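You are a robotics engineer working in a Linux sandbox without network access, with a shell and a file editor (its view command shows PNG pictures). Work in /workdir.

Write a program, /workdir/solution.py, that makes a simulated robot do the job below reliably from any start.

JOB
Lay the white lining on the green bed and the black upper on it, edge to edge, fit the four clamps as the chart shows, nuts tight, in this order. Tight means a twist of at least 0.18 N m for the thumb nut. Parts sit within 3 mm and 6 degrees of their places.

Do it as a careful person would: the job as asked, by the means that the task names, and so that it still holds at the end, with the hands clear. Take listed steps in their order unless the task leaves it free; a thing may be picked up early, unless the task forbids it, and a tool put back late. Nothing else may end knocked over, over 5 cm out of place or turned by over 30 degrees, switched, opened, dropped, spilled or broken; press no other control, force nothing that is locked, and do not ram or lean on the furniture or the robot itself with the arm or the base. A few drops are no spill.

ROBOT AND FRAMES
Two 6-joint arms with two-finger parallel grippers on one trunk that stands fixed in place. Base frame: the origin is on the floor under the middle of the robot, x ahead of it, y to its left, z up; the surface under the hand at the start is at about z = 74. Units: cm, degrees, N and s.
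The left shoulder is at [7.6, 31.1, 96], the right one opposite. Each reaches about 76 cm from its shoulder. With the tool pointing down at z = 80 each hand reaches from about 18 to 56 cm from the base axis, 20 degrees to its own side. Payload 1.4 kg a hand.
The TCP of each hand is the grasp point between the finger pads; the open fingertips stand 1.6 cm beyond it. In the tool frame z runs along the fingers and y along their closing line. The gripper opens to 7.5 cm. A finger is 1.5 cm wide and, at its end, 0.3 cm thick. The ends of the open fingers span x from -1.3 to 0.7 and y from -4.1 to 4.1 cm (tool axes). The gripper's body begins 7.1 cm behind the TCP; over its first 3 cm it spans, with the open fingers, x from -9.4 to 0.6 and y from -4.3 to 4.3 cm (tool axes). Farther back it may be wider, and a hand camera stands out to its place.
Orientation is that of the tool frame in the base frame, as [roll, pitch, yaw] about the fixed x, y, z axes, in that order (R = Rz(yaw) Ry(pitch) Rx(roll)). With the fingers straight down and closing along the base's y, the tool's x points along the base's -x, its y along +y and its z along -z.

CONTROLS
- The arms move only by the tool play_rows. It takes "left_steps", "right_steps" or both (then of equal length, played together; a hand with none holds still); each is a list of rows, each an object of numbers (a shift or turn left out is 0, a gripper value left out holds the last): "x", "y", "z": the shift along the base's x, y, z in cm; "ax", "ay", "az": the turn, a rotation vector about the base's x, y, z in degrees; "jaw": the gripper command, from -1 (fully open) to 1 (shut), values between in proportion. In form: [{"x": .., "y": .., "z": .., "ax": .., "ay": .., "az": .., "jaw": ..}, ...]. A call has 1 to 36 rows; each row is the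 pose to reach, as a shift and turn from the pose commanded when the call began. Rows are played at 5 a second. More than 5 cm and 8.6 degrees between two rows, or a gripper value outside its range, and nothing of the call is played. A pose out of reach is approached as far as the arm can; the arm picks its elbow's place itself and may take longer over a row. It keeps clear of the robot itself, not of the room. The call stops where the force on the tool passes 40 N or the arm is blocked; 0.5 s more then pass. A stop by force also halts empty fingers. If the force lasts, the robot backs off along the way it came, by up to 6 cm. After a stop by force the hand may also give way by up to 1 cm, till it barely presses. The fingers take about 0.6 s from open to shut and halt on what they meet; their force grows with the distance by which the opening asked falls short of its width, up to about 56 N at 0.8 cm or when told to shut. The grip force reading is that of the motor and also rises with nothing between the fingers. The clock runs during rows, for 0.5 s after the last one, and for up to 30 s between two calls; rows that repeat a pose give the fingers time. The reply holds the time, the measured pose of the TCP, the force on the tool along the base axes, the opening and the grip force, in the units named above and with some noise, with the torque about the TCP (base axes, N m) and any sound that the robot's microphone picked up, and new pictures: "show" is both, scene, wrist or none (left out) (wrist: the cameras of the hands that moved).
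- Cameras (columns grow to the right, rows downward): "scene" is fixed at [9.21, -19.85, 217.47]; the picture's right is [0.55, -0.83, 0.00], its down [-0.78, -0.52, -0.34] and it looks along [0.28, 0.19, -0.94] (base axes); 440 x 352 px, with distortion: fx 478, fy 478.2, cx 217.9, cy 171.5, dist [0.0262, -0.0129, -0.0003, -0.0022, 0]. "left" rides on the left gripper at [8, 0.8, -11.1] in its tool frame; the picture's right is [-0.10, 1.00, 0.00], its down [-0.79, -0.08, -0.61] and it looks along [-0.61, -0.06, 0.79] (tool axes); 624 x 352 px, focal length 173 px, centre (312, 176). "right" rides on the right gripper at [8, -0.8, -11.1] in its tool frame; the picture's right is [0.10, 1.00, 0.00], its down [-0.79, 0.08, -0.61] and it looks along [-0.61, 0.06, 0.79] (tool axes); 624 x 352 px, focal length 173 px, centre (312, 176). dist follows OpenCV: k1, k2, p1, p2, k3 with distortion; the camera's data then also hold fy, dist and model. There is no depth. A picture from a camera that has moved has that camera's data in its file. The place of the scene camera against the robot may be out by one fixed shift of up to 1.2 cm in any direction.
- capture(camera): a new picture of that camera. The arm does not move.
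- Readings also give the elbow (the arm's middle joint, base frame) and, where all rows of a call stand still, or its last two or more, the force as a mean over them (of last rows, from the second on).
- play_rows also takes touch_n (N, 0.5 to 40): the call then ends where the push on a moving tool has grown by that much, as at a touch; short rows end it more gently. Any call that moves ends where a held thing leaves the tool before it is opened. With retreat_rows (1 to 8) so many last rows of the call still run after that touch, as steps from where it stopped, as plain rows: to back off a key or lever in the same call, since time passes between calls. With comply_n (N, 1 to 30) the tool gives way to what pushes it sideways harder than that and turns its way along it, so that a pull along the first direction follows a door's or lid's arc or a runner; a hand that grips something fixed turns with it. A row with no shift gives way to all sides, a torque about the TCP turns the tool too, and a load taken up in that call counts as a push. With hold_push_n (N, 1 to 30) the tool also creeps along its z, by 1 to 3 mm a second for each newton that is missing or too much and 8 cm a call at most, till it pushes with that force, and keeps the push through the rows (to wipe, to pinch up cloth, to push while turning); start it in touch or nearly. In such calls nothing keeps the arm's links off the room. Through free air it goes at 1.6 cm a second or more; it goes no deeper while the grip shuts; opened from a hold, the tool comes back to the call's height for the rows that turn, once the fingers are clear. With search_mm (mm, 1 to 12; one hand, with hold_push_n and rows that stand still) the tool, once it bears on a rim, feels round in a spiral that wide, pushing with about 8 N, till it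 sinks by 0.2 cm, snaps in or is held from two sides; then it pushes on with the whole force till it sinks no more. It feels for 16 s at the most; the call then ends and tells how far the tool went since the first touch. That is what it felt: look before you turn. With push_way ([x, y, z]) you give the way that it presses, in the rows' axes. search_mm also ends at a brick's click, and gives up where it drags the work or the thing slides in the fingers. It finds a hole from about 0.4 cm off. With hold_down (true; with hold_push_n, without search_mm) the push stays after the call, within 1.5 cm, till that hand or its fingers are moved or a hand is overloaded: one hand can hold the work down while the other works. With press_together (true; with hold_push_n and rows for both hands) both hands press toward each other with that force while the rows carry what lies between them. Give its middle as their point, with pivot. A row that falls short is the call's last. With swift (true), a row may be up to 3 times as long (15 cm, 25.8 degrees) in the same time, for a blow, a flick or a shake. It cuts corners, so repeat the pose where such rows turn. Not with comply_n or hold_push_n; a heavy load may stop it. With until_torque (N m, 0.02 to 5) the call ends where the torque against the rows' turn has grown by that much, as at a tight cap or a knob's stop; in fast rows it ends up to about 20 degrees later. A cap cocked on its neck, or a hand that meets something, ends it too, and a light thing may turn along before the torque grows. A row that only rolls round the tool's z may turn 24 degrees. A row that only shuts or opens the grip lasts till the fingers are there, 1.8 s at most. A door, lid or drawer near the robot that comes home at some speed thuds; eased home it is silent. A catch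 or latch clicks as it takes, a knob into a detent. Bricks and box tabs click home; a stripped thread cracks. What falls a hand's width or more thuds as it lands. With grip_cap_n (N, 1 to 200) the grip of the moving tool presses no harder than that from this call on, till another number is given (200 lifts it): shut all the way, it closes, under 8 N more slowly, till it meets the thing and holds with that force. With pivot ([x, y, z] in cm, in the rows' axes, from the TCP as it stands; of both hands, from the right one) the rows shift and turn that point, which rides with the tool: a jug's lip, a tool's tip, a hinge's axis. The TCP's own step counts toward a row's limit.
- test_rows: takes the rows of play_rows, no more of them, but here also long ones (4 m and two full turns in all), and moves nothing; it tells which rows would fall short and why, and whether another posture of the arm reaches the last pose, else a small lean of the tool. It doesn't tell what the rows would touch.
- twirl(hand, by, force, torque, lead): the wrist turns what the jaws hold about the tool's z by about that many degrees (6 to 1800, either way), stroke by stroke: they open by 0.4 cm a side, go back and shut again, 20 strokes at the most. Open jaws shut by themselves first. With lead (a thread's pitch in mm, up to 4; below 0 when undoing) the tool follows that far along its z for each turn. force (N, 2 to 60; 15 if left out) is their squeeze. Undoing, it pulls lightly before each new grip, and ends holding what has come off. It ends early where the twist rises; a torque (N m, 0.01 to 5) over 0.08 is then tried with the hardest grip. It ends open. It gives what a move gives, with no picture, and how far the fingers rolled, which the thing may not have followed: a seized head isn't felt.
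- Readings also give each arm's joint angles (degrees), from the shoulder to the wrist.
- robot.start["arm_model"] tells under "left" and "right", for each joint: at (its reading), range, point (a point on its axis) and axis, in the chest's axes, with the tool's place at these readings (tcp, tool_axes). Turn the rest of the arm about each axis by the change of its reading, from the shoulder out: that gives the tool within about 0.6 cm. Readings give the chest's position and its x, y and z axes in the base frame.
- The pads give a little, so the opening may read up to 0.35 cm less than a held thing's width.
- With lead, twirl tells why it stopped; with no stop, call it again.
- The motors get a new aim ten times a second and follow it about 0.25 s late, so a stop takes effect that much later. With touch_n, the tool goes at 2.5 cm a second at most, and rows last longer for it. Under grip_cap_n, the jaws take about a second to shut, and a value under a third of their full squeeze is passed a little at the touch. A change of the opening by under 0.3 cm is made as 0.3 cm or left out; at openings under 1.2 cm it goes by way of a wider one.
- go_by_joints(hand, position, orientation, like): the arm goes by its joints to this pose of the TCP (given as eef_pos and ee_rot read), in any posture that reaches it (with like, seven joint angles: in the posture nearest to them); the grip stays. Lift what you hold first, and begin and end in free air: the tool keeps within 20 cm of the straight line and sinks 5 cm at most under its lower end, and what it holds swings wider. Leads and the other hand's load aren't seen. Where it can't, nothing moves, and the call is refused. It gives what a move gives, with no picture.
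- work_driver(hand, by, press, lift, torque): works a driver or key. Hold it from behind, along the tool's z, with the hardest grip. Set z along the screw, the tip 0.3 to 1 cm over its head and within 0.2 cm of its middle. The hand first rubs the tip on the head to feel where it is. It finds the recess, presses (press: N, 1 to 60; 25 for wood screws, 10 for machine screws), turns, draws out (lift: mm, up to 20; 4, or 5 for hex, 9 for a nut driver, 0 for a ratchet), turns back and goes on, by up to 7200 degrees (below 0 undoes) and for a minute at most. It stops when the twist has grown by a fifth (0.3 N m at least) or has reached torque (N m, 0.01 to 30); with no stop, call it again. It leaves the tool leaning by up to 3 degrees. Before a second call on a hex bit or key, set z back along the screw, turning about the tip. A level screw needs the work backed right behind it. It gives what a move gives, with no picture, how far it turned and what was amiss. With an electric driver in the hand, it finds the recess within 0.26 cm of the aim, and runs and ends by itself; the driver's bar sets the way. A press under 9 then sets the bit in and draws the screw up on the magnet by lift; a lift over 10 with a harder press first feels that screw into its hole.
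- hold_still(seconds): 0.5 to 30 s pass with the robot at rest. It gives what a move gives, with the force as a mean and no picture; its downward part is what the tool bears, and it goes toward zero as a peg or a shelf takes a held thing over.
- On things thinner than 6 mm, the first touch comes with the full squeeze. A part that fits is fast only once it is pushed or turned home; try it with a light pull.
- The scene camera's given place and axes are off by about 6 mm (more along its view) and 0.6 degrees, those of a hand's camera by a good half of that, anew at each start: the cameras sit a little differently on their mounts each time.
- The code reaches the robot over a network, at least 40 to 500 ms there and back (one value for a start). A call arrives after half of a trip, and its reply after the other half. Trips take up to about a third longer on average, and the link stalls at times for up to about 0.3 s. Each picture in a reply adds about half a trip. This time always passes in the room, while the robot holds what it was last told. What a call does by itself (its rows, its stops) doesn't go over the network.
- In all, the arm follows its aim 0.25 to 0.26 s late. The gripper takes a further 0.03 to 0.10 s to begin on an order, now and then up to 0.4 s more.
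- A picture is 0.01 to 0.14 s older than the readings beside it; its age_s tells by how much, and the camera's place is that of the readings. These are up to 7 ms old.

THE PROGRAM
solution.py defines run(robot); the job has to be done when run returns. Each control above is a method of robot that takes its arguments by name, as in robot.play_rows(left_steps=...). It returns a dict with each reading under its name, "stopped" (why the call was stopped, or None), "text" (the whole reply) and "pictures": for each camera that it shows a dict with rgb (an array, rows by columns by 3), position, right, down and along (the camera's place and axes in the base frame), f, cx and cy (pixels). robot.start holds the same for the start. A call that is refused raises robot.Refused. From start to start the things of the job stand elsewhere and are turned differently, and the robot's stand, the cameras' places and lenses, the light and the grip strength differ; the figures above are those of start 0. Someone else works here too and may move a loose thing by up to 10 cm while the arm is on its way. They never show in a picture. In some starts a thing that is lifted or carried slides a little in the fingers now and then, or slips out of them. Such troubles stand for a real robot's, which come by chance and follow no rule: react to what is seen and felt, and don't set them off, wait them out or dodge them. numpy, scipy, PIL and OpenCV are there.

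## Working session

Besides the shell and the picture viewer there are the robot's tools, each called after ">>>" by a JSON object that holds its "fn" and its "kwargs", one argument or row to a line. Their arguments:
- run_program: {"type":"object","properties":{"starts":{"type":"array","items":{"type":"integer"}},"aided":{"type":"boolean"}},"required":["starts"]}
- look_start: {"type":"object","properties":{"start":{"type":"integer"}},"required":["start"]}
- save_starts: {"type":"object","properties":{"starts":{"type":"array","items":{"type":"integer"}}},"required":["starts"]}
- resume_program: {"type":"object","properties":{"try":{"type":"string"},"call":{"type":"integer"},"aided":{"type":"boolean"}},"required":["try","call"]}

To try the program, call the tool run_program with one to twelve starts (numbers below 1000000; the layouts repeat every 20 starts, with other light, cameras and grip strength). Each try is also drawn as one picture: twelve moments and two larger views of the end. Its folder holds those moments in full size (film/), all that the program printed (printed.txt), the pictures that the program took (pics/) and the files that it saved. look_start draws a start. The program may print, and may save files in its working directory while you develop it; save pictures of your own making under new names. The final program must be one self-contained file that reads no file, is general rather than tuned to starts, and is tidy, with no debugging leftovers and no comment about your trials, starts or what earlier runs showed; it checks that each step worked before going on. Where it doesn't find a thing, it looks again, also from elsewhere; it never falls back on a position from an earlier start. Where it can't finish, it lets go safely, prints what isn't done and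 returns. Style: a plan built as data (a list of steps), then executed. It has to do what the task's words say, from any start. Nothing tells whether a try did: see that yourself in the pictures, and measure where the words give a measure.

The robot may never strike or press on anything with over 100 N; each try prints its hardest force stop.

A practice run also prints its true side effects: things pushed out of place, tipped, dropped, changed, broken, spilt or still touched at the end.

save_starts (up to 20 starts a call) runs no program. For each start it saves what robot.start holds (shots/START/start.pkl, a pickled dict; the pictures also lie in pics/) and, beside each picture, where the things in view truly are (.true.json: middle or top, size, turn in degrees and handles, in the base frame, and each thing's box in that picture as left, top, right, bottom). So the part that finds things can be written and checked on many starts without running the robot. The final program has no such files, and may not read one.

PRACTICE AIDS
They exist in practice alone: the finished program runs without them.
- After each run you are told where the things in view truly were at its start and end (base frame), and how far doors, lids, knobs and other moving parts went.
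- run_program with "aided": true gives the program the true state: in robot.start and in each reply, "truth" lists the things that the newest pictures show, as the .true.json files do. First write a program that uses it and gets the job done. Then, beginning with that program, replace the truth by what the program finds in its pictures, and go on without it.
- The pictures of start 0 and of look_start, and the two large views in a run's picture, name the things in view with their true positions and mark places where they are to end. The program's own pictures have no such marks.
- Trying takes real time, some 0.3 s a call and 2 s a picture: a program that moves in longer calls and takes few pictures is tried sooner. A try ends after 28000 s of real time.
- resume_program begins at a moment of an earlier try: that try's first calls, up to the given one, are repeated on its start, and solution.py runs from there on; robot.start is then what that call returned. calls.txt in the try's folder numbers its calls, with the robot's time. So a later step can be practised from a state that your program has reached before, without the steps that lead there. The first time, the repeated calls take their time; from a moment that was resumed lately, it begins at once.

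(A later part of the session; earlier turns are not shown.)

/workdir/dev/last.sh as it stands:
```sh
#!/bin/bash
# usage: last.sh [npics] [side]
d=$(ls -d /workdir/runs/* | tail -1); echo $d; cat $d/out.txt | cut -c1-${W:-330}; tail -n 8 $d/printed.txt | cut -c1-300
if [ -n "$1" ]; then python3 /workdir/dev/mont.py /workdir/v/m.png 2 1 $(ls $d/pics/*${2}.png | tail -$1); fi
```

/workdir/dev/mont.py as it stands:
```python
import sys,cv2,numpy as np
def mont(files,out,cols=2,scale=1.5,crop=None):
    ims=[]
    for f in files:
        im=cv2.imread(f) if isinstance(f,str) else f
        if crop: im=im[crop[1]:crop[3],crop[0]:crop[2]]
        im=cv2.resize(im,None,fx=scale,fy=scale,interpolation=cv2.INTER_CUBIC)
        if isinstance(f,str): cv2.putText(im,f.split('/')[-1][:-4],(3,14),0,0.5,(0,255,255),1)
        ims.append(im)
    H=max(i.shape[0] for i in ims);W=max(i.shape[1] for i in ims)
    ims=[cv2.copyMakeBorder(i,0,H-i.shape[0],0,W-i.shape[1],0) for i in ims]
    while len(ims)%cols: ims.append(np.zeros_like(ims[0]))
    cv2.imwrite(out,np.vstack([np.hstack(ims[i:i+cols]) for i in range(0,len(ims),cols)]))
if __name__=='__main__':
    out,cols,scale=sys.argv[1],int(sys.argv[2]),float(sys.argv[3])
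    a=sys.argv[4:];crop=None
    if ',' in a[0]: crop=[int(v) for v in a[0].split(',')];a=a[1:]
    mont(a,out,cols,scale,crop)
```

```bash
cd /workdir && dev/last.sh | sed -E 's/tilt.*gap/gap/'; d=$(ls -d runs/* | tail -1); python3 dev/mont.py v/m.png 2 1 $(ls $d/pics/*left.png | tail -4 | head -3) $(ls $d/pics/*right.png | tail -3)
```

```text
/workdir/runs/039_start1
41 t127 w2 look l [ 1.01  0.86 86.07] yaw -15.2 gap 7.5 0.0 | cam moved [ 0.03 -0.03 -0.14] [ 0.1 -0.   0.1] used
      seen lining (0.78 0.21 -1.8) miss 1.13
      TRUE lining [[0.2, -0.0], [0.3, 0.4], [0.5, -0.0], [0.6, 0.8]] [75.2 75.2 75.5 75.2] top 76.0 open 1.0 c [0.4 0.2]
49 t140 w29 look l [ 0.91  0.8  85.73] yaw -15.1 gap 7.48 0.0 | cam moved [ 0.05 -0.    0.  ] [-0.1 -0.2  0. ] used
      seen lining (0.39 -0.82 0.8) miss 1.04
      TRUE lining [[0.4, -0.6], [0.2, -0.7], [0.3, -1.0], [0.5, -0.7]] [75.2 75.2 75.3 75.2] top 75.7 open 1.0 c [ 0.3 -0.8]
   ! 53 capture None ['taken']
53 t145 w40 look l [ 2.71 -0.73 76.69] yaw 0.7 gap 7.45 0.0 | cam moved [0.05 0.11 0.18] [-0.   0.1 -0.1] UNUSED
      seen lining (0.40 -0.82 0.8) miss 1.04
      TRUE lining [[0.4, -0.6], [0.2, -0.7], [0.3, -1.0], [0.5, -0.7]] [75.2 75.2 75.3 75.2] top 75.7 open 1.0 c [ 0.3 -0.8]
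   ! 57 capture None ['taken']
57 t149 w54 look l [ 2.22  0.01 76.75] yaw -0.2 gap 7.45 0.1 | cam moved [ 0.17 -0.05  0.1 ] [-0.1 -0.3  0.1] UNUSED
      seen lining (0.02 -0.20 -0.2) miss 0.24
      TRUE lining [[-0.1, -0.2], [-0.0, -0.2], [-0.0, -0.2], [-0.0, 0.1]] [75.2 75.2 75.3 75.2] top 75.7 open 1.0 c [-0.1 -0.2]
   ! 61 capture None ['taken']
61 t153 w70 look l [ 2.2   0.22 76.75] yaw -0.1 gap 7.45 0.1 | cam moved [0.11 0.07 0.17] [-0.   0.2  0.1] UNUSED
      seen lining (-0.17 0.28 -0.7) miss 0.46
      TRUE lining [[-0.2, 0.2], [-0.2, 0.2], [-0.1, 0.1], [-0.1, 0.4]] [75.2 75.2 75.3 75.2] top 75.7 open 1.0 c [-0.2  0.2]
   ! 65 capture None ['taken']
65 t156 w81 look l [ 2.19  0.18 76.73] yaw 0.8 gap 7.45 0.0 | cam moved [0.06 0.03 0.19] [0.2 0.  0.1] UNUSED
      seen lining (-0.16 0.26 -0.6) miss 0.41
      TRUE lining [[-0.2, 0.2], [-0.2, 0.1], [-0.2, 0.1], [-0.1, 0.4]] [75.2 75.2 75.3 75.2] top 75.7 open 1.0 c [-0.2  0.2]
   ! 69 capture None ['taken']
69 t160 w91 look l [ 2.16  0.11 76.74] yaw 1.6 gap 7.45 0.0 | cam moved [0.08 0.12 0.19] [0.1 0.2 0. ] UNUSED
      seen lining (-0.17 0.24 -0.4) miss 0.37
      TRUE lining [[-0.2, 0.2], [-0.3, 0.1], [-0.2, -0.0], [-0.1, 0.4]] [75.2 75.2 75.3 75.2] top 75.7 open 1.0 c [-0.2  0.2]
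   ! 73 capture None ['taken']
73 t163 w102 look l [ 2.21  0.04 76.73] yaw 2.1 gap 7.45 0.1 | cam moved [0.08 0.14 0.21] [ 0.   0.3 -0. ] UNUSED
      seen lining (-0.19 0.01 1.4) miss 0.52
      TRUE lining [[-0.0, 0.3], [-0.4, 0.1], [-0.3, -0.2], [-0.0, 0.1]] [75.2 75.2 75.3 75.2] top 75.7 open 1.0 c [-0.3  0.1]
78 t170 w117 look l [ 1.25  0.95 85.97] yaw -14.5 gap 7.48 0.0 | cam moved [ 0.05  0.02 -0.09] [ 0.1 -0.1 -0. ] used
      seen lining (-0.30 0.05 0.5) miss 0.42
      TRUE lining [[-0.2, 0.2], [-0.3, 0.1], [-0.3, -0.0], [-0.2, 0.3]] [75.2 75.2 75.3 75.2] top 75.7 open 1.0 c [-0.3  0.1]
SNAP 78 t170 w117 {}
79 t173 w122 look l [-3.87 21.19 96.2 ] yaw -1.5 gap 7.48 0.1 | cam moved [ 0.02 -0.01 -0.02] [0.  0.  0.1] used
79 t173 w122 look r [ -4.66 -16.74  96.18] yaw -1.2 gap 7.5 0.1 | cam moved [0.09 0.02 0.07] [ 0.2 -0.4 -0.1] used
81 t181 w131 look r [ -8.38 -31.37  81.53] yaw 89.8 gap 4.0 0.1 | cam moved [0. 0. 0.] [0. 0. 0.] UNUSED
found (0.02 0.00 -0.5) miss 0.15 xp -6.75
88 t197 w171 pinched r [  5.97 -31.82  92.59] yaw 89.8 gap 0.39 14.3 True
SNAP 88 t197 w171 {}
90 t206 w198 look r [-5.    0.32 78.43] yaw 90.2 gap 0.39 14.3 | cam moved [-0.08  0.07 -0.01] [-0.1  0.2  0.1] used
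      seen upper (0.35 0.14 -2.4) miss 0.84
      TRUE lining [[-0.3, 0.2], [-0.4, 0.1], [-0.3, -0.0], [-0.2, 0.2]] [75.2 75.2 75.2 75.2] top 75.5 open 1.0 c [-0.3  0.1]
      TRUE upper [[-0.0, -0.1], [0.7, -0.4], [2.5, -0.7], [1.6, 1.4]] [75.5 75.5 75.5 76.4] top 78.1 open 1.0 c [0.6 0.1]
SNAP 90 t206 w198 {}
93 t215 w229 look r [-5.35 -0.2  78.29] yaw 92.4 gap 0.39 14.9 | cam moved [-0.04  0.03  0.01] [-0.   0.1  0.1] used
      seen upper (0.10 -0.25 -0.6) miss 0.42
      TRUE lining [[-0.3, 0.2], [-0.4, 0.1], [-0.3, -0.0], [-0.2, 0.2]] [75.2 75.2 75.2 75.3] top 75.4 open 1.0 c [-0.4  0.1]
      TRUE upper [[0.1, -0.2], [0.2, -0.5], [2.2, -1.4], [1.5, 0.8]] [75.5 75.5 75.4 76.3] top 77.9 open 1.0 c [ 0.4 -0.3]
SNAP 93 t215 w229 {}
96 t225 w252 look r [-5.45 -0.02 78.32] yaw 92.9 gap 0.39 14.8 | cam moved [-0.    0.02  0.01] [-0.1  0.1  0. ] used
      seen upper (0.04 -0.13 -0.9) miss 0.35
      TRUE lining [[-0.3, 0.2], [-0.4, 0.1], [-0.4, -0.0], [-0.3, 0.3]] [75.2 75.2 75.2 75.3] top 75.4 open 1.0 c [-0.4  0.1]
      TRUE upper [[-0.1, -0.2], [0.1, -0.3], [2.1, -1.4], [1.4, 1.1]] [75.5 75.5 75.4 76.4] top 77.9 open 1.0 c [ 0.3 -0.1]
SNAP 96 t225 w252 {}
END 96 t225 w252
```

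```bash
cd /workdir && ls -la . src dev | head -120 && wc -l src/*.py
```

```text
.:
total 116
drwxr-xr-x  9 agent agent  4096 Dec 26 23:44 .
drwxr-xr-x 22 root  root   4096 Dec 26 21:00 ..
-rw-r--r--  1 agent agent   259 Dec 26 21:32 build.py
drwxr-xr-x  3 agent agent  4096 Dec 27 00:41 dev
drwxr-xr-x  2 agent agent  4096 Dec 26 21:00 pics
drwxr-xr-x 48 agent agent  4096 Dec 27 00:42 runs
drwxr-xr-x 26 agent agent  4096 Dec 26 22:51 shots
-rw-r--r--  1 agent agent 72568 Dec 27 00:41 solution.py
drwxr-xr-x  2 agent agent  4096 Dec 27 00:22 src
drwxr-xr-x  3 agent agent  4096 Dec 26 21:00 start0
drwxr-xr-x  2 agent agent  4096 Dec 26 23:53 v

dev:
total 660
drwxr-xr-x 3 agent agent   4096 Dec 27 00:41 .
drwxr-xr-x 9 agent agent   4096 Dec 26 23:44 ..
-rw-r--r-- 1 agent agent    256 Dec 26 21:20 C49.npy
drwxr-xr-x 2 agent agent   4096 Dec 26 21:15 __pycache__
-rw-r--r-- 1 agent agent 447821 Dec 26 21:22 ba.pkl
-rw-r--r-- 1 agent agent   6248 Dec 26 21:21 ba.py
-rw-r--r-- 1 agent agent   1821 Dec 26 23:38 clampfit.py
-rw-r--r-- 1 agent agent   4787 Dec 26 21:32 e1.py
-rw-r--r-- 1 agent agent   1181 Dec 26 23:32 e10.py
-rw-r--r-- 1 agent agent   1056 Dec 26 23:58 e11.py
-rw-r--r-- 1 agent agent   2042 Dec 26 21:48 e2.py
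-rw-r--r-- 1 agent agent   2825 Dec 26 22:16 e3.py
-rw-r--r-- 1 agent agent    609 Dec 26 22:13 e4.py
-rw-r--r-- 1 agent agent   2469 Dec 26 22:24 e5.py
-rw-r--r-- 1 agent agent   1827 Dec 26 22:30 e6.py
-rw-r--r-- 1 agent agent    615 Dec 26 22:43 e7.py
-rw-r--r-- 1 agent agent   1614 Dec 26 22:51 e8.py
-rw-r--r-- 1 agent agent   1882 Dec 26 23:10 e9.py
-rw-r--r-- 1 agent agent    534 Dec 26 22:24 e_common.py
-rw-r--r-- 1 agent agent   3577 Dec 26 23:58 exp_base.py
-rw-r--r-- 1 agent agent   1662 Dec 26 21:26 fingers.py
-rw-r--r-- 1 agent agent   2311 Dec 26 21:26 fingers2.py
-rw-r--r-- 1 agent agent   1762 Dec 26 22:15 fric.py
-rw-r--r-- 1 agent agent   2296 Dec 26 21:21 geo0.py
-rw-r--r-- 1 agent agent   1197 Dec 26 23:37 hand.py
-rw-r--r-- 1 agent agent   4624 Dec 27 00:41 harness.py
-rw-r--r-- 1 agent agent   1651 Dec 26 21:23 kcal.py
-rw-r--r-- 1 agent agent   1874 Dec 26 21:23 kcal2.py
-rw-r--r-- 1 agent agent   1722 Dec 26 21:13 kin0.py
-rwxr-xr-x 1 agent agent    276 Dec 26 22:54 last.sh
-rw-r--r-- 1 agent agent    941 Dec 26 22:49 layouts.py
-rw-r--r-- 1 agent agent   1316 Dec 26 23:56 lib.py
-rw-r--r-- 1 agent agent   2272 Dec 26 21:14 lib0.py
-rw-r--r-- 1 agent agent    925 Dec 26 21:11 mont.py
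-rw-r--r-- 1 agent agent     14 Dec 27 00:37 resume.txt
-rw-r--r-- 1 agent agent   2621 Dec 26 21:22 studs.py
-rw-r--r-- 1 agent agent   3001 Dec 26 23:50 survey.py
-rw-r--r-- 1 agent agent    468 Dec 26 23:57 t_chart.py
-rw-r--r-- 1 agent agent    699 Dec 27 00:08 t_flat.py
-rw-r--r-- 1 agent agent   1938 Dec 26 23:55 t_parts.py
-rw-r--r-- 1 agent agent   1563 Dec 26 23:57 t_plate.py
-rw-r--r-- 1 agent agent   2121 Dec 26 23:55 t_shape.py
-rw-r--r-- 1 agent agent    760 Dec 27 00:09 t_tint.py
-rw-r--r-- 1 agent agent    790 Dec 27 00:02 t_z.py
-rw-r--r-- 1 agent agent      2 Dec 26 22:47 variant.txt
-rw-r--r-- 1 agent agent    824 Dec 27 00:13 x1.py
-rw-r--r-- 1 agent agent   1190 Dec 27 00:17 x2.py
-rw-r--r-- 1 agent agent    754 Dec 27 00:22 x3.py
-rw-r--r-- 1 agent agent    487 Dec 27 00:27 x4.py
-rw-r--r-- 1 agent agent    530 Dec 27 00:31 x5.py
-rw-r--r-- 1 agent agent    691 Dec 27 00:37 x6.py
-rw-r--r-- 1 agent agent    558 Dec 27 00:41 x7.py
-rw-r--r-- 1 agent agent    880 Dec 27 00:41 xc.py

src:
total 92
drwxr-xr-x 2 agent agent  4096 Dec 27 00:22 .
drwxr-xr-x 9 agent agent  4096 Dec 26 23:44 ..
-rw-r--r-- 1 agent agent  8265 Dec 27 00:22 10_geometry.py
-rw-r--r-- 1 agent agent 12572 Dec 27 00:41 20_arm.py
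-rw-r--r-- 1 agent agent 12951 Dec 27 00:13 30_vision.py
-rw-r--r-- 1 agent agent  8166 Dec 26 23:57 32_parts.py
-rw-r--r-- 1 agent agent  6606 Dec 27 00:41 40_motion.py
-rw-r--r-- 1 agent agent  9507 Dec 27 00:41 50_bench.py
-rw-r--r-- 1 agent agent  8439 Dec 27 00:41 60_cloth.py
  205 src/10_geometry.py
  254 src/20_arm.py
  270 src/30_vision.py
  169 src/32_parts.py
  146 src/40_motion.py
  192 src/50_bench.py
  179 src/60_cloth.py
 1415 total
```

```bash
cd /workdir && cat src/00* src/10_geometry.py src/20_arm.py
```

```text
"""Loads a stitching pallet: lining, upper, four finger clamps, four thumb nuts.

The arms read their own pose wrongly by degrees, so each arm is calibrated as it works, from
what its hand camera sees of the pallet and of its own fingers. Lengths are in cm and angles in
radians, except where a name says otherwise. A pose is a 4 x 4 matrix; a place is (x, y, yaw).
"""
import cv2
import numpy as np
from scipy import ndimage, spatial

DEG = np.pi / 180
UP = np.array([0.0, 0.0, 1.0])
SIDES = ("left", "right")


# ---------------------------------------------------------------- geometry

def turn(vector):
    return cv2.Rodrigues(np.asarray(vector, float))[0]


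def turn_vector(rotation):
    return cv2.Rodrigues(np.ascontiguousarray(rotation))[0].ravel()


def pose(position, rotation=np.eye(3)):
    result = np.eye(4)
    result[:3, :3] = rotation
    result[:3, 3] = position
    return result


def inverse(frame):
    return pose(-frame[:3, :3].T @ frame[:3, 3], frame[:3, :3].T)


def apply(frame, points):
    return np.asarray(points, float) @ frame[:3, :3].T + frame[:3, 3]


def nudged(frame, step):
    """The frame shifted by step[:3] and turned about its own origin by step[3:], in world axes."""
    return pose(frame[:3, 3] + step[:3], turn(step[3:]) @ frame[:3, :3])


def shifted(frame, shift):
    return pose(frame[:3, 3] + shift, frame[:3, :3])


def difference(goal, frame):
    """The step for which nudged(frame, step) is the goal."""
    return np.r_[goal[:3, 3] - frame[:3, 3], turn_vector(goal[:3, :3] @ frame[:3, :3].T)]


def flat_pose(place, z):
    return pose([place[0], place[1], z], turn([0, 0, place[2]]))


def place_of(frame):
    return np.array([frame[0, 3], frame[1, 3], np.arctan2(frame[1, 0], frame[0, 0])])


def tool_pose(position, yaw, pitch=0.0, roll=0.0):
    """Fingers down, the hand camera looking toward yaw; pitch swings the tips that way too."""
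    rotation = turn([0, 0, yaw]) @ turn([0, -pitch, 0]) @ turn([roll, 0, 0])
    return pose(position, rotation @ np.diag([-1.0, 1.0, -1.0]))


def yaw_of(tool):
    return np.arctan2(-tool[0, 1], tool[1, 1])


def wrapped(angle):
    return (angle + np.pi) % (2 * np.pi) - np.pi


def unit(vectors):
    return vectors / np.maximum(np.linalg.norm(vectors, axis=-1, keepdims=True), 1e-9)


def cross(a, b):
    return np.stack([a[..., 1] * b[..., 2] - a[..., 2] * b[..., 1],
                     a[..., 2] * b[..., 0] - a[..., 0] * b[..., 2],
                     a[..., 0] * b[..., 1] - a[..., 1] * b[..., 0]], -1)


def at_height(points, z):
    return np.column_stack([points, np.full(len(points), z)])


def mirrored(half):
    """A closed polygon, counterclockwise, from its half on the +y side given from -x on."""
    half = np.array(half, float)
    other = half * [1, -1]
    return np.vstack([other, half[::-1][half[::-1, 1] > 0]])


def circle(radius, count=24):
    angles = np.arange(count) * 2 * np.pi / count
    return radius * np.column_stack([np.cos(angles), np.sin(angles)])


def prism(polygon, low, high):
    return np.vstack([at_height(polygon, low), at_height(polygon, high)])


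def along_edges(polygon, spacing, corner_gap=0.0):
    """Evenly spaced points on a closed polygon with their tangents, but none at sharp corners."""
    polygon = np.asarray(polygon, float)
    sides = np.roll(polygon, -1, 0) - polygon
    ends = np.r_[0, np.cumsum(np.linalg.norm(sides, axis=1))]
    count = max(int(ends[-1] / spacing), 4)
    runs = (np.arange(count) + 0.5) * ends[-1] / count
    index = np.searchsorted(ends, runs) - 1
    tangents = unit(sides)
    points = polygon[index] + tangents[index] * (runs - ends[index])[:, None]
    keep = np.ones(count, bool)
    for corner in polygon[(tangents * np.roll(tangents, 1, 0)).sum(1) < 0.7]:
        keep &= np.linalg.norm(points - corner, axis=1) >= corner_gap
    return points[keep], tangents[index][keep]


def depth_inside(polygon, points):
    """Signed distance of each point from the polygon's outline, positive inside."""
    contour = np.asarray(polygon, np.float32)
    return np.array([cv2.pointPolygonTest(contour, (float(p[0]), float(p[1])), True)
                     for p in points])


# ---------------------------------------------------------------- shapes of the things

TABLE_Z = 74.0
PLATE_Z = TABLE_Z + 0.77
BED_Z = TABLE_Z + 1.1
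STUD_TOP_Z = PLATE_Z + 2.3

# In the pallet's frame, x from the toe to the heel. A cloth in its place has the same frame.
PLATE = mirrored([(-12.12, 15.13), (11.77, 15.13)])
BED = mirrored([
    (-10.10, 0.00), (-10.06, 1.28), (-9.93, 2.54), (-9.62, 3.77), (-9.33, 4.33), (-9.02, 4.89),
    (-8.60, 5.37), (-8.16, 5.83), (-7.14, 6.59), (-6.02, 7.21), (-4.83, 7.69), (-3.60, 8.08),
    (-1.75, 8.64), (0.13, 9.06), (2.64, 9.63), (5.78, 10.35), (9.54, 11.22), (10.02, 8.55),
    (10.48, 5.93), (10.71, 4.64), (10.74, 3.32)])
CLOTH = mirrored([
    (-9.87, 0.00), (-9.84, 1.25), (-9.72, 2.49), (-9.45, 3.71), (-9.19, 4.29), (-8.85, 4.82),
    (-8.44, 5.31), (-7.98, 5.74), (-6.95, 6.48), (-5.84, 7.08), (-4.66, 7.54), (-3.46, 7.91),
    (-1.66, 8.45), (0.17, 8.86), (2.61, 9.38), (5.65, 10.06), (9.31, 10.91), (9.65, 8.94),
    (10.05, 6.75), (10.36, 5.45), (10.50, 4.55), (10.45, 3.66), (10.22, 2.83), (9.86, 2.08),
    (9.37, 1.41), (8.70, 0.94), (7.95, 0.58), (7.12, 0.38), (6.24, 0.36), (4.93, 0.56),
    (3.65, 0.93), (2.37, 1.36), (1.48, 1.59), (1.00, 1.61), (0.53, 1.52), (0.11, 1.26),
    (-0.18, 0.88), (-0.36, 0.45), (-0.41, 0.00)])
# Each seat is the place of a clamp: its stud, and the way that its nose points.
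SEATS = [(x, side * y, -side * yaw * DEG)
         for x, y, yaw in ((-8.75, 8.0, 52.2), (3.1, 11.3, 79.0)) for side in (1, -1)]
PIN_BEHIND_STUD = 2.2
BRACKETS = mirrored([(-1.2, 17.5), (1.6, 17.5)])

# One finger's silhouette as its camera sees it: x and z in the tool frame, y from the pad.
FINGER = np.array([(-4.656, 0.202, -3.255), (-0.580, -0.020, 1.370), (0.565, 0.056, 1.689),
                   (0.703, 0.265, 1.543), (0.717, 0.736, -1.177), (0.735, 2.396, -5.205)])
TIP = 1.6
FULL_GAP = 7.5


def hand_points(gap):
    """Points all over the hand's outside, in the tool frame, closer together at the fingers."""
    finger = np.array([(0.7, 2.7, -5.4), (0.7, 0.75, -1.2), (0.7, 0.3, 1.65), (-0.6, 0.3, 1.5),
                       (-4.7, 1.3, -3.3), (-9.6, 2.7, -5.4)]) + [0, gap / 2, 0]
    edges = [np.linspace(*finger[k:k + 2], count) for k, count in enumerate((2, 4, 3, 7, 3))]
    body = [(-9.4, 4.6, -7), (0.6, 4.6, -7), (-9, 4.6, -12), (-12.5, 4, -15.5), (-12.5, 4, -22),
            (10.3, 1.8, -12.3), (8.8, 1.8, -10.8), (9.6, 0, -11.5), (5, 2, -9)]
    half = np.vstack(edges + [body])
    return np.vstack([half, half * [1, -1, 1]])


class Kind:
    """The shape of a clamp or a nut: convex solids on z = 0, round the hole for the stud."""

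    def __init__(self, name, solids, holes, width, channel):
        self.name, self.solids, self.width, self.channel = name, solids, width, channel
        self.corners = np.vstack(solids)
        self.height = self.corners[:, 2].max()
        self.half_length = self.corners[:, 0].max()
        self.holes = at_height(holes, self.height)


class Cloth:
    """A layer of the shoe, with the channels that show it on the table and on the bed."""

    def __init__(self, name, thickness, on_table, on_bed):
        self.name, self.thickness, self.on_table, self.on_bed = name, thickness, on_table, on_bed


LINING = Cloth("lining", 0.2, "warm", "pale")
UPPER = Cloth("upper", 0.3, "dark", "dark")
CLAMP = Kind("clamp", [prism(mirrored([(-3.2, 1.1), (1.2, 1.1)]), 0, 1.6),
                       prism(mirrored([(-3.2, 1.1), (1.2, 1.1), (3.0, 0.68)]), 0.83, 1.6)],
             [(0, 0), (-PIN_BEHIND_STUD, 0)], 2.2, "red")
NUT = Kind("nut", [np.vstack([prism(circle(1.26), 0.12, 1.28), prism(circle(1.14), 0, 1.4)])],
           [(0, 0)], 2.5, "brass")
# The chart stands behind the pallet and leans back; its frame is at the middle of its foot.
CHART_HALF_WIDTH, CHART_DEPTH, CHART_LEAN = 21.0, 19.3, 30 * DEG
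CHART_FACE = np.array([np.sin(CHART_LEAN), 0, np.cos(CHART_LEAN)])
CHART = np.array([point + [0, y, 0] for y in (-CHART_HALF_WIDTH, CHART_HALF_WIDTH)
                  for point in (np.zeros(3), 30.6 * CHART_FACE, np.array([CHART_DEPTH, 0, 0]))])


# ---------------------------------------------------------------- arms

JOINTS = [0, 1, 3, 4, 5, 6]
FRICTION_LAG = np.array([0.22, 0.92, 0.50, 0.48, 0.48, 0.38]) * DEG
LAG_SCATTER = 0.18 * DEG
SHOULDER_STIFFNESS = 5000.0
TRUNK = np.array([17.1, 44.0, 86.0])
# Errors of an arm: joint zeros, place and turn of its base and of its camera, play, sag.
ZERO, BASE, MOUNT, PLAY, SAG = (slice(0, 6), slice(6, 12), slice(12, 18), slice(18, 24),
                                slice(24, 27))
ERROR_SPREAD = np.r_[np.array([2.0, 0.8, 0.8, 3.0, 3.0, 3.0]) * DEG,
                     [3.5, 3.5, 1.2], np.array([0.7, 0.7, 4.0]) * DEG,
                     [0.3] * 3, [0.35 * DEG] * 3, [0.08 * DEG] * 6, [0.3 * DEG] * 3]
USUAL_ERRORS = np.r_[np.zeros(18), np.array([-0.12, -0.04, 0, -0.03, -0.08, -0.03]) * DEG,
                     np.zeros(3)]


def read_tool(reply, side):
    roll, pitch, yaw = np.array(reply[side + "_ee_rot"]) * DEG
    rotation = turn([0, 0, yaw]) @ turn([0, pitch, 0]) @ turn([roll, 0, 0])
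    return pose(reply[side + "_eef_pos"], rotation)


def nearest_rotation(columns):
    left, _, right = np.linalg.svd(np.column_stack(columns))
    return left @ right


def read_camera(picture):
    axes = nearest_rotation([picture["right"], picture["down"], picture["along"]])
    return pose(picture["position"], axes)


class Arm:
    """One arm's kinematics, both as its motors read them and as the pictures show them to be."""

    def __init__(self, start, side):
        model = start["arm_model"][side]
        chest = pose(start["chest position"], nearest_rotation(start["chest axes"]))
        self.side = side
        self.sign = 1 if side == "left" else -1
        self.reference = np.array(model["at"])[JOINTS] * DEG
        self.limits = np.array(model["range"])[JOINTS] * DEG
        self.points = apply(chest, np.array(model["point"])[JOINTS])
        self.axes = unit(np.array(model["axis"])[JOINTS] @ chest[:3, :3].T)
        self.reference_tool = chest @ pose(model["tcp"], nearest_rotation(model["tool_axes"]))
        self.mount = inverse(read_tool(start, side)) @ read_camera(start["pictures"][side])
        self.measure_links()
        self.errors = USUAL_ERRORS.copy()
        self.covariance = np.diag(ERROR_SPREAD ** 2)
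        self.sightings = []
        self.finger_sightings = []
        self.lose_aim(start)

    def measure_links(self):
        """The links of the upright arm, as height + 1j * reach, and the TCP from the wrist."""
        tool, points, _ = self.chain(np.array([0, 0, 0, 0, 90, 0]) * DEG)
        wrist = np.r_[points[5, :2], points[4, 2]]
        steps = np.diff(np.vstack([points[:4], wrist]), axis=0)
        self.links = steps[:, 2] + 1j * steps[:, 0]
        self.wrist_to_tcp = -apply(inverse(tool), wrist)

    def read(self, reply):
        self.read_pose = read_tool(reply, self.side)
        joints = np.array(reply[self.side + "_joint angles"])[JOINTS] * DEG
        self.joints = self.solve(self.read_pose, joints, self.chain)[0]
        self.set_aim(self.aim)
        self.gap = reply[self.side + "_finger_gap"]
        self.grip = reply[self.side + "_grip_force"]
        self.force = np.array(reply.get(self.side + "_mean force")
                              or reply[self.side + "_contact_force"])
        self.moment = np.array(reply[self.side + "_moment"])

    def lose_aim(self, reply):
        """The robot has set the commanded pose itself, somewhere near the pose that is read."""
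        self.aim = read_tool(reply, self.side)
        self.aim_doubt = np.full(6, (0.5 * DEG) ** 2)
        self.read(reply)

    def give(self, force):
        """How far below what it touches the hand has to aim, here, to press with this force."""
        return force * self.radius(self.aim[:3, 3]) ** 2 / SHOULDER_STIFFNESS

    def follow_push(self, force):
        """The robot has lowered the commanded pose till the tool presses with this force."""
        below = self.read_pose[2, 3] - self.aim[2, 3]
        self.set_aim(shifted(self.aim, UP * (below - self.give(force + 3))))
        self.aim_doubt = np.maximum(self.aim_doubt, (1.0 * DEG) ** 2)

    def set_aim(self, aim):
        self.aim = aim
        self.lag = self.solve(aim, self.joints, self.chain)[0] - self.joints
        self.play = np.clip(self.lag / (0.5 * self.friction(self.joints)), -1, 1)

    def infer_aim(self, runs):
        """After these last runs through free air, the joints trail the aim by their friction."""
        gain = (np.abs(runs) > DEG) * self.aim_doubt / (self.aim_doubt + LAG_SCATTER ** 2)
        lag = self.lag + gain * (np.sign(runs) * self.friction(self.joints) - self.lag)
        self.aim_doubt = (1 - gain) * self.aim_doubt + (0.04 * DEG) ** 2
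        self.set_aim(self.chain(self.joints + lag)[0])

    def margin(self, joints):
        """How far the joints are from the nearest end of their ranges."""
        return np.minimum(joints - self.limits[:, 0], self.limits[:, 1] - joints).min(-1)

    def chain(self, joints):
        """The tool's pose as the motors would read it, with each joint's point and axis."""
        rotation, shift = np.eye(3), np.zeros(3)
        points, axes = np.empty((6, 3)), np.empty((6, 3))
        for k, (point, axis) in enumerate(zip(self.points, self.axes)):
            points[k], axes[k] = rotation @ point + shift, rotation @ axis
            rotation = rotation @ turn(axis * (joints[k] - self.reference[k]))
            shift = points[k] - rotation @ point
        return pose(shift, rotation) @ self.reference_tool, points, axes

    def sag_loads(self, joints):
        """About how far out the weights lie from the three pitch joints, less the usual."""
        upper = np.sin(joints[1])
        fore = np.sin(joints[1] + joints[2])
        hand = np.sin(joints[1] + joints[2] + joints[3])
        return np.array([upper + 0.7 * fore + 0.3 * hand - 1.1, fore + 0.4 * hand - 0.8, hand])

    def friction(self, joints):
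        """By how much each joint trails its aim as it slides; the shoulder's load adds to it."""
        return FRICTION_LAG * [1, max(1 + self.sag_loads(joints)[0] / 1.1, 0.3), 1, 1, 1, 1]

    def true_chain(self, joints, play=np.zeros(6)):
        true_joints = joints + self.errors[ZERO] + self.errors[PLAY] * play
        true_joints[1:4] += self.errors[SAG] * self.sag_loads(joints)
        tool, points, axes = self.chain(true_joints)
        base = self.base
        return base @ tool, apply(base, points), axes @ base[:3, :3].T

    @property
    def base(self):
        foot = pose(self.points[0])
        return nudged(foot, self.errors[BASE]) @ inverse(foot)

    @property
    def tool(self):
        return self.true_chain(self.joints, self.play)[0]

    @property
    def true_mount(self):
        return nudged(self.mount, self.errors[MOUNT])

    def solve(self, goal, joints, chain=None):
        """The joint readings for a pose of the tool, and whether they reach it."""
        chain = chain or self.true_chain
        joints = joints.copy()
        scale = np.array([1, 1, 1, 20, 20, 20.0])
        for _ in range(30):
            tool, points, axes = chain(joints)
            miss = difference(goal, tool) * scale
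            if np.abs(miss).max() < 2e-3:
                return joints, True
            slopes = np.hstack([cross(axes, tool[:3, 3] - points), axes]) * scale
            step = np.linalg.solve(slopes @ slopes.T + 0.05 * np.eye(6), slopes @ miss)
            joints += step * min(1.0, 0.4 / np.abs(step).max())
        return joints, False

    def bearing(self, position):
        """The direction from the shoulder to this position."""
        return np.arctan2(position[1] - self.points[0, 1], position[0] - self.points[0, 0])

    def radius(self, position):
        return np.hypot(*(position[:2] - self.points[0, :2]))

    def postures(self, tools):
        """Joint readings for any number of poses, without play and sag; nan where too far."""
        tools = inverse(self.base) @ tools
        across, along = tools[..., :3, 0], tools[..., :3, 2]
        wrist = tools[..., :3, 3] - tools[..., :3, :3] @ self.wrist_to_tcp - self.points[0]
        outward = unit(wrist * [1, 1, 0])
        hinge = cross(UP, outward)
        pitch = np.arctan2((along * outward).sum(-1), along[..., 2]) % (2 * np.pi)
        shoulder, upper, fore, link = self.links
        reach = (wrist[..., 2] + 1j * (wrist * outward).sum(-1)
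                 - shoulder - link * np.exp(1j * pitch))
        cosine = (abs(reach) ** 2 - abs(upper) ** 2 - abs(fore) ** 2) / abs(2 * upper * fore)
        elbow = np.arccos(np.clip(cosine, -1, 1)) - np.angle(fore)
        lift = np.angle(reach / (upper + fore * np.exp(1j * elbow)))
        unrolled = np.cos(pitch)[..., None] * outward - np.sin(pitch)[..., None] * UP
        roll = np.arctan2((cross(unrolled, across) * along).sum(-1), (unrolled * across).sum(-1))
        joints = [-self.sign * np.arctan2(outward[..., 1], outward[..., 0]), lift, elbow,
                  pitch - lift - elbow, np.arccos(-self.sign * (along * hinge).sum(-1)),
                  -self.sign * roll]
        return np.where(cosine[..., None] < 0.97, np.stack(joints, -1) - self.errors[ZERO], np.nan)

    def reaches(self, tools, gap=4.5, spare=3 * DEG):
        """Which of the poses lie within the joints' ranges and keep the hand off the trunk."""
        joints = self.postures(tools).reshape(-1, 6)
        good = self.margin(joints) > spare
        hand = np.tile(apply(self.reference_tool, hand_points(gap)), (good.sum(), 1, 1))
        for k in range(5, -1, -1):
            angles = (joints[good, k] - self.reference[k])[:, None, None]
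            arms = hand - self.points[k]
            across = cross(self.axes[k], arms)
            hand += np.sin(angles) * across + (1 - np.cos(angles)) * cross(self.axes[k], across)
        good[good] = (np.abs(hand) > TRUNK).any(2).all(1)
        return good.reshape(tools.shape[:-2])

    def leaned(self, tool, angle):
        """The pose with its fingers swung away from the shoulder."""
        bearing = self.bearing(tool[:3, 3])
        return nudged(tool, angle * np.array([0, 0, 0, np.sin(bearing), -np.cos(bearing), 0]))

    def eased(self, tool):
        """The pose, leaned as far as the arm needs to reach it."""
        for angle in np.arange(0, 61, 5) * DEG:
            if self.reaches(self.leaned(tool, angle)):
                return self.leaned(tool, angle)
        raise Trouble("the %s arm can't reach %s" % (self.side, tool[:3, 3].round()))

    def camera_model(self, joints, play):
        """The camera's pose, its slopes by the errors, and the scatter that they don't explain."""
        tool, points, axes = self.true_chain(joints, play)
        camera = tool @ self.true_mount
        by_joint = np.hstack([cross(axes, camera[:3, 3] - points), axes]).T
        slopes = np.zeros((6, len(self.errors)))
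        slopes[:, ZERO] = by_joint
        slopes[:, BASE] = np.eye(6)
        slopes[:3, 9:12] = cross(np.eye(3), camera[:3, 3] - points[0]).T
        slopes[:, MOUNT] = np.kron(np.eye(2), tool[:3, :3])
        slopes[:, PLAY] = by_joint * play
        slopes[:, SAG] = by_joint[:, 1:4] * self.sag_loads(joints)
        scatter = (by_joint @ by_joint.T * (0.08 * DEG) ** 2
                   + np.diag([0.02 ** 2] * 3 + [(0.04 * DEG) ** 2] * 3))
        return camera, slopes, scatter

    def expected_camera(self):
        camera, slopes, scatter = self.camera_model(self.joints, self.play)
        return camera, slopes @ self.covariance @ slopes.T + scatter

    def calibrate(self):
        """Finds the errors that best explain all sightings of the pallet and of the fingers."""
        for _ in range(4):
            normal = np.diag(ERROR_SPREAD ** -2.0)
            pull = normal @ (USUAL_ERRORS - self.errors)
            for mount, weight in self.finger_sightings:
                normal[MOUNT, MOUNT] += weight
                pull[MOUNT] += weight @ difference(mount, self.true_mount)
            for joints, play, seen, information in self.sightings:
                camera, slopes, scatter = self.camera_model(joints, play)
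                weight = information @ np.linalg.inv(np.eye(6) + scatter @ information)
                miss = difference(seen, camera)
                if len(self.sightings) > 4:
                    weight = weight / (1 + miss @ weight @ miss / 30)
                normal += slopes.T @ weight @ slopes
                pull += slopes.T @ weight @ miss
            self.covariance = np.linalg.inv(normal)
            self.errors = self.errors + self.covariance @ pullcat: 'src/00*': No such file or directory
```

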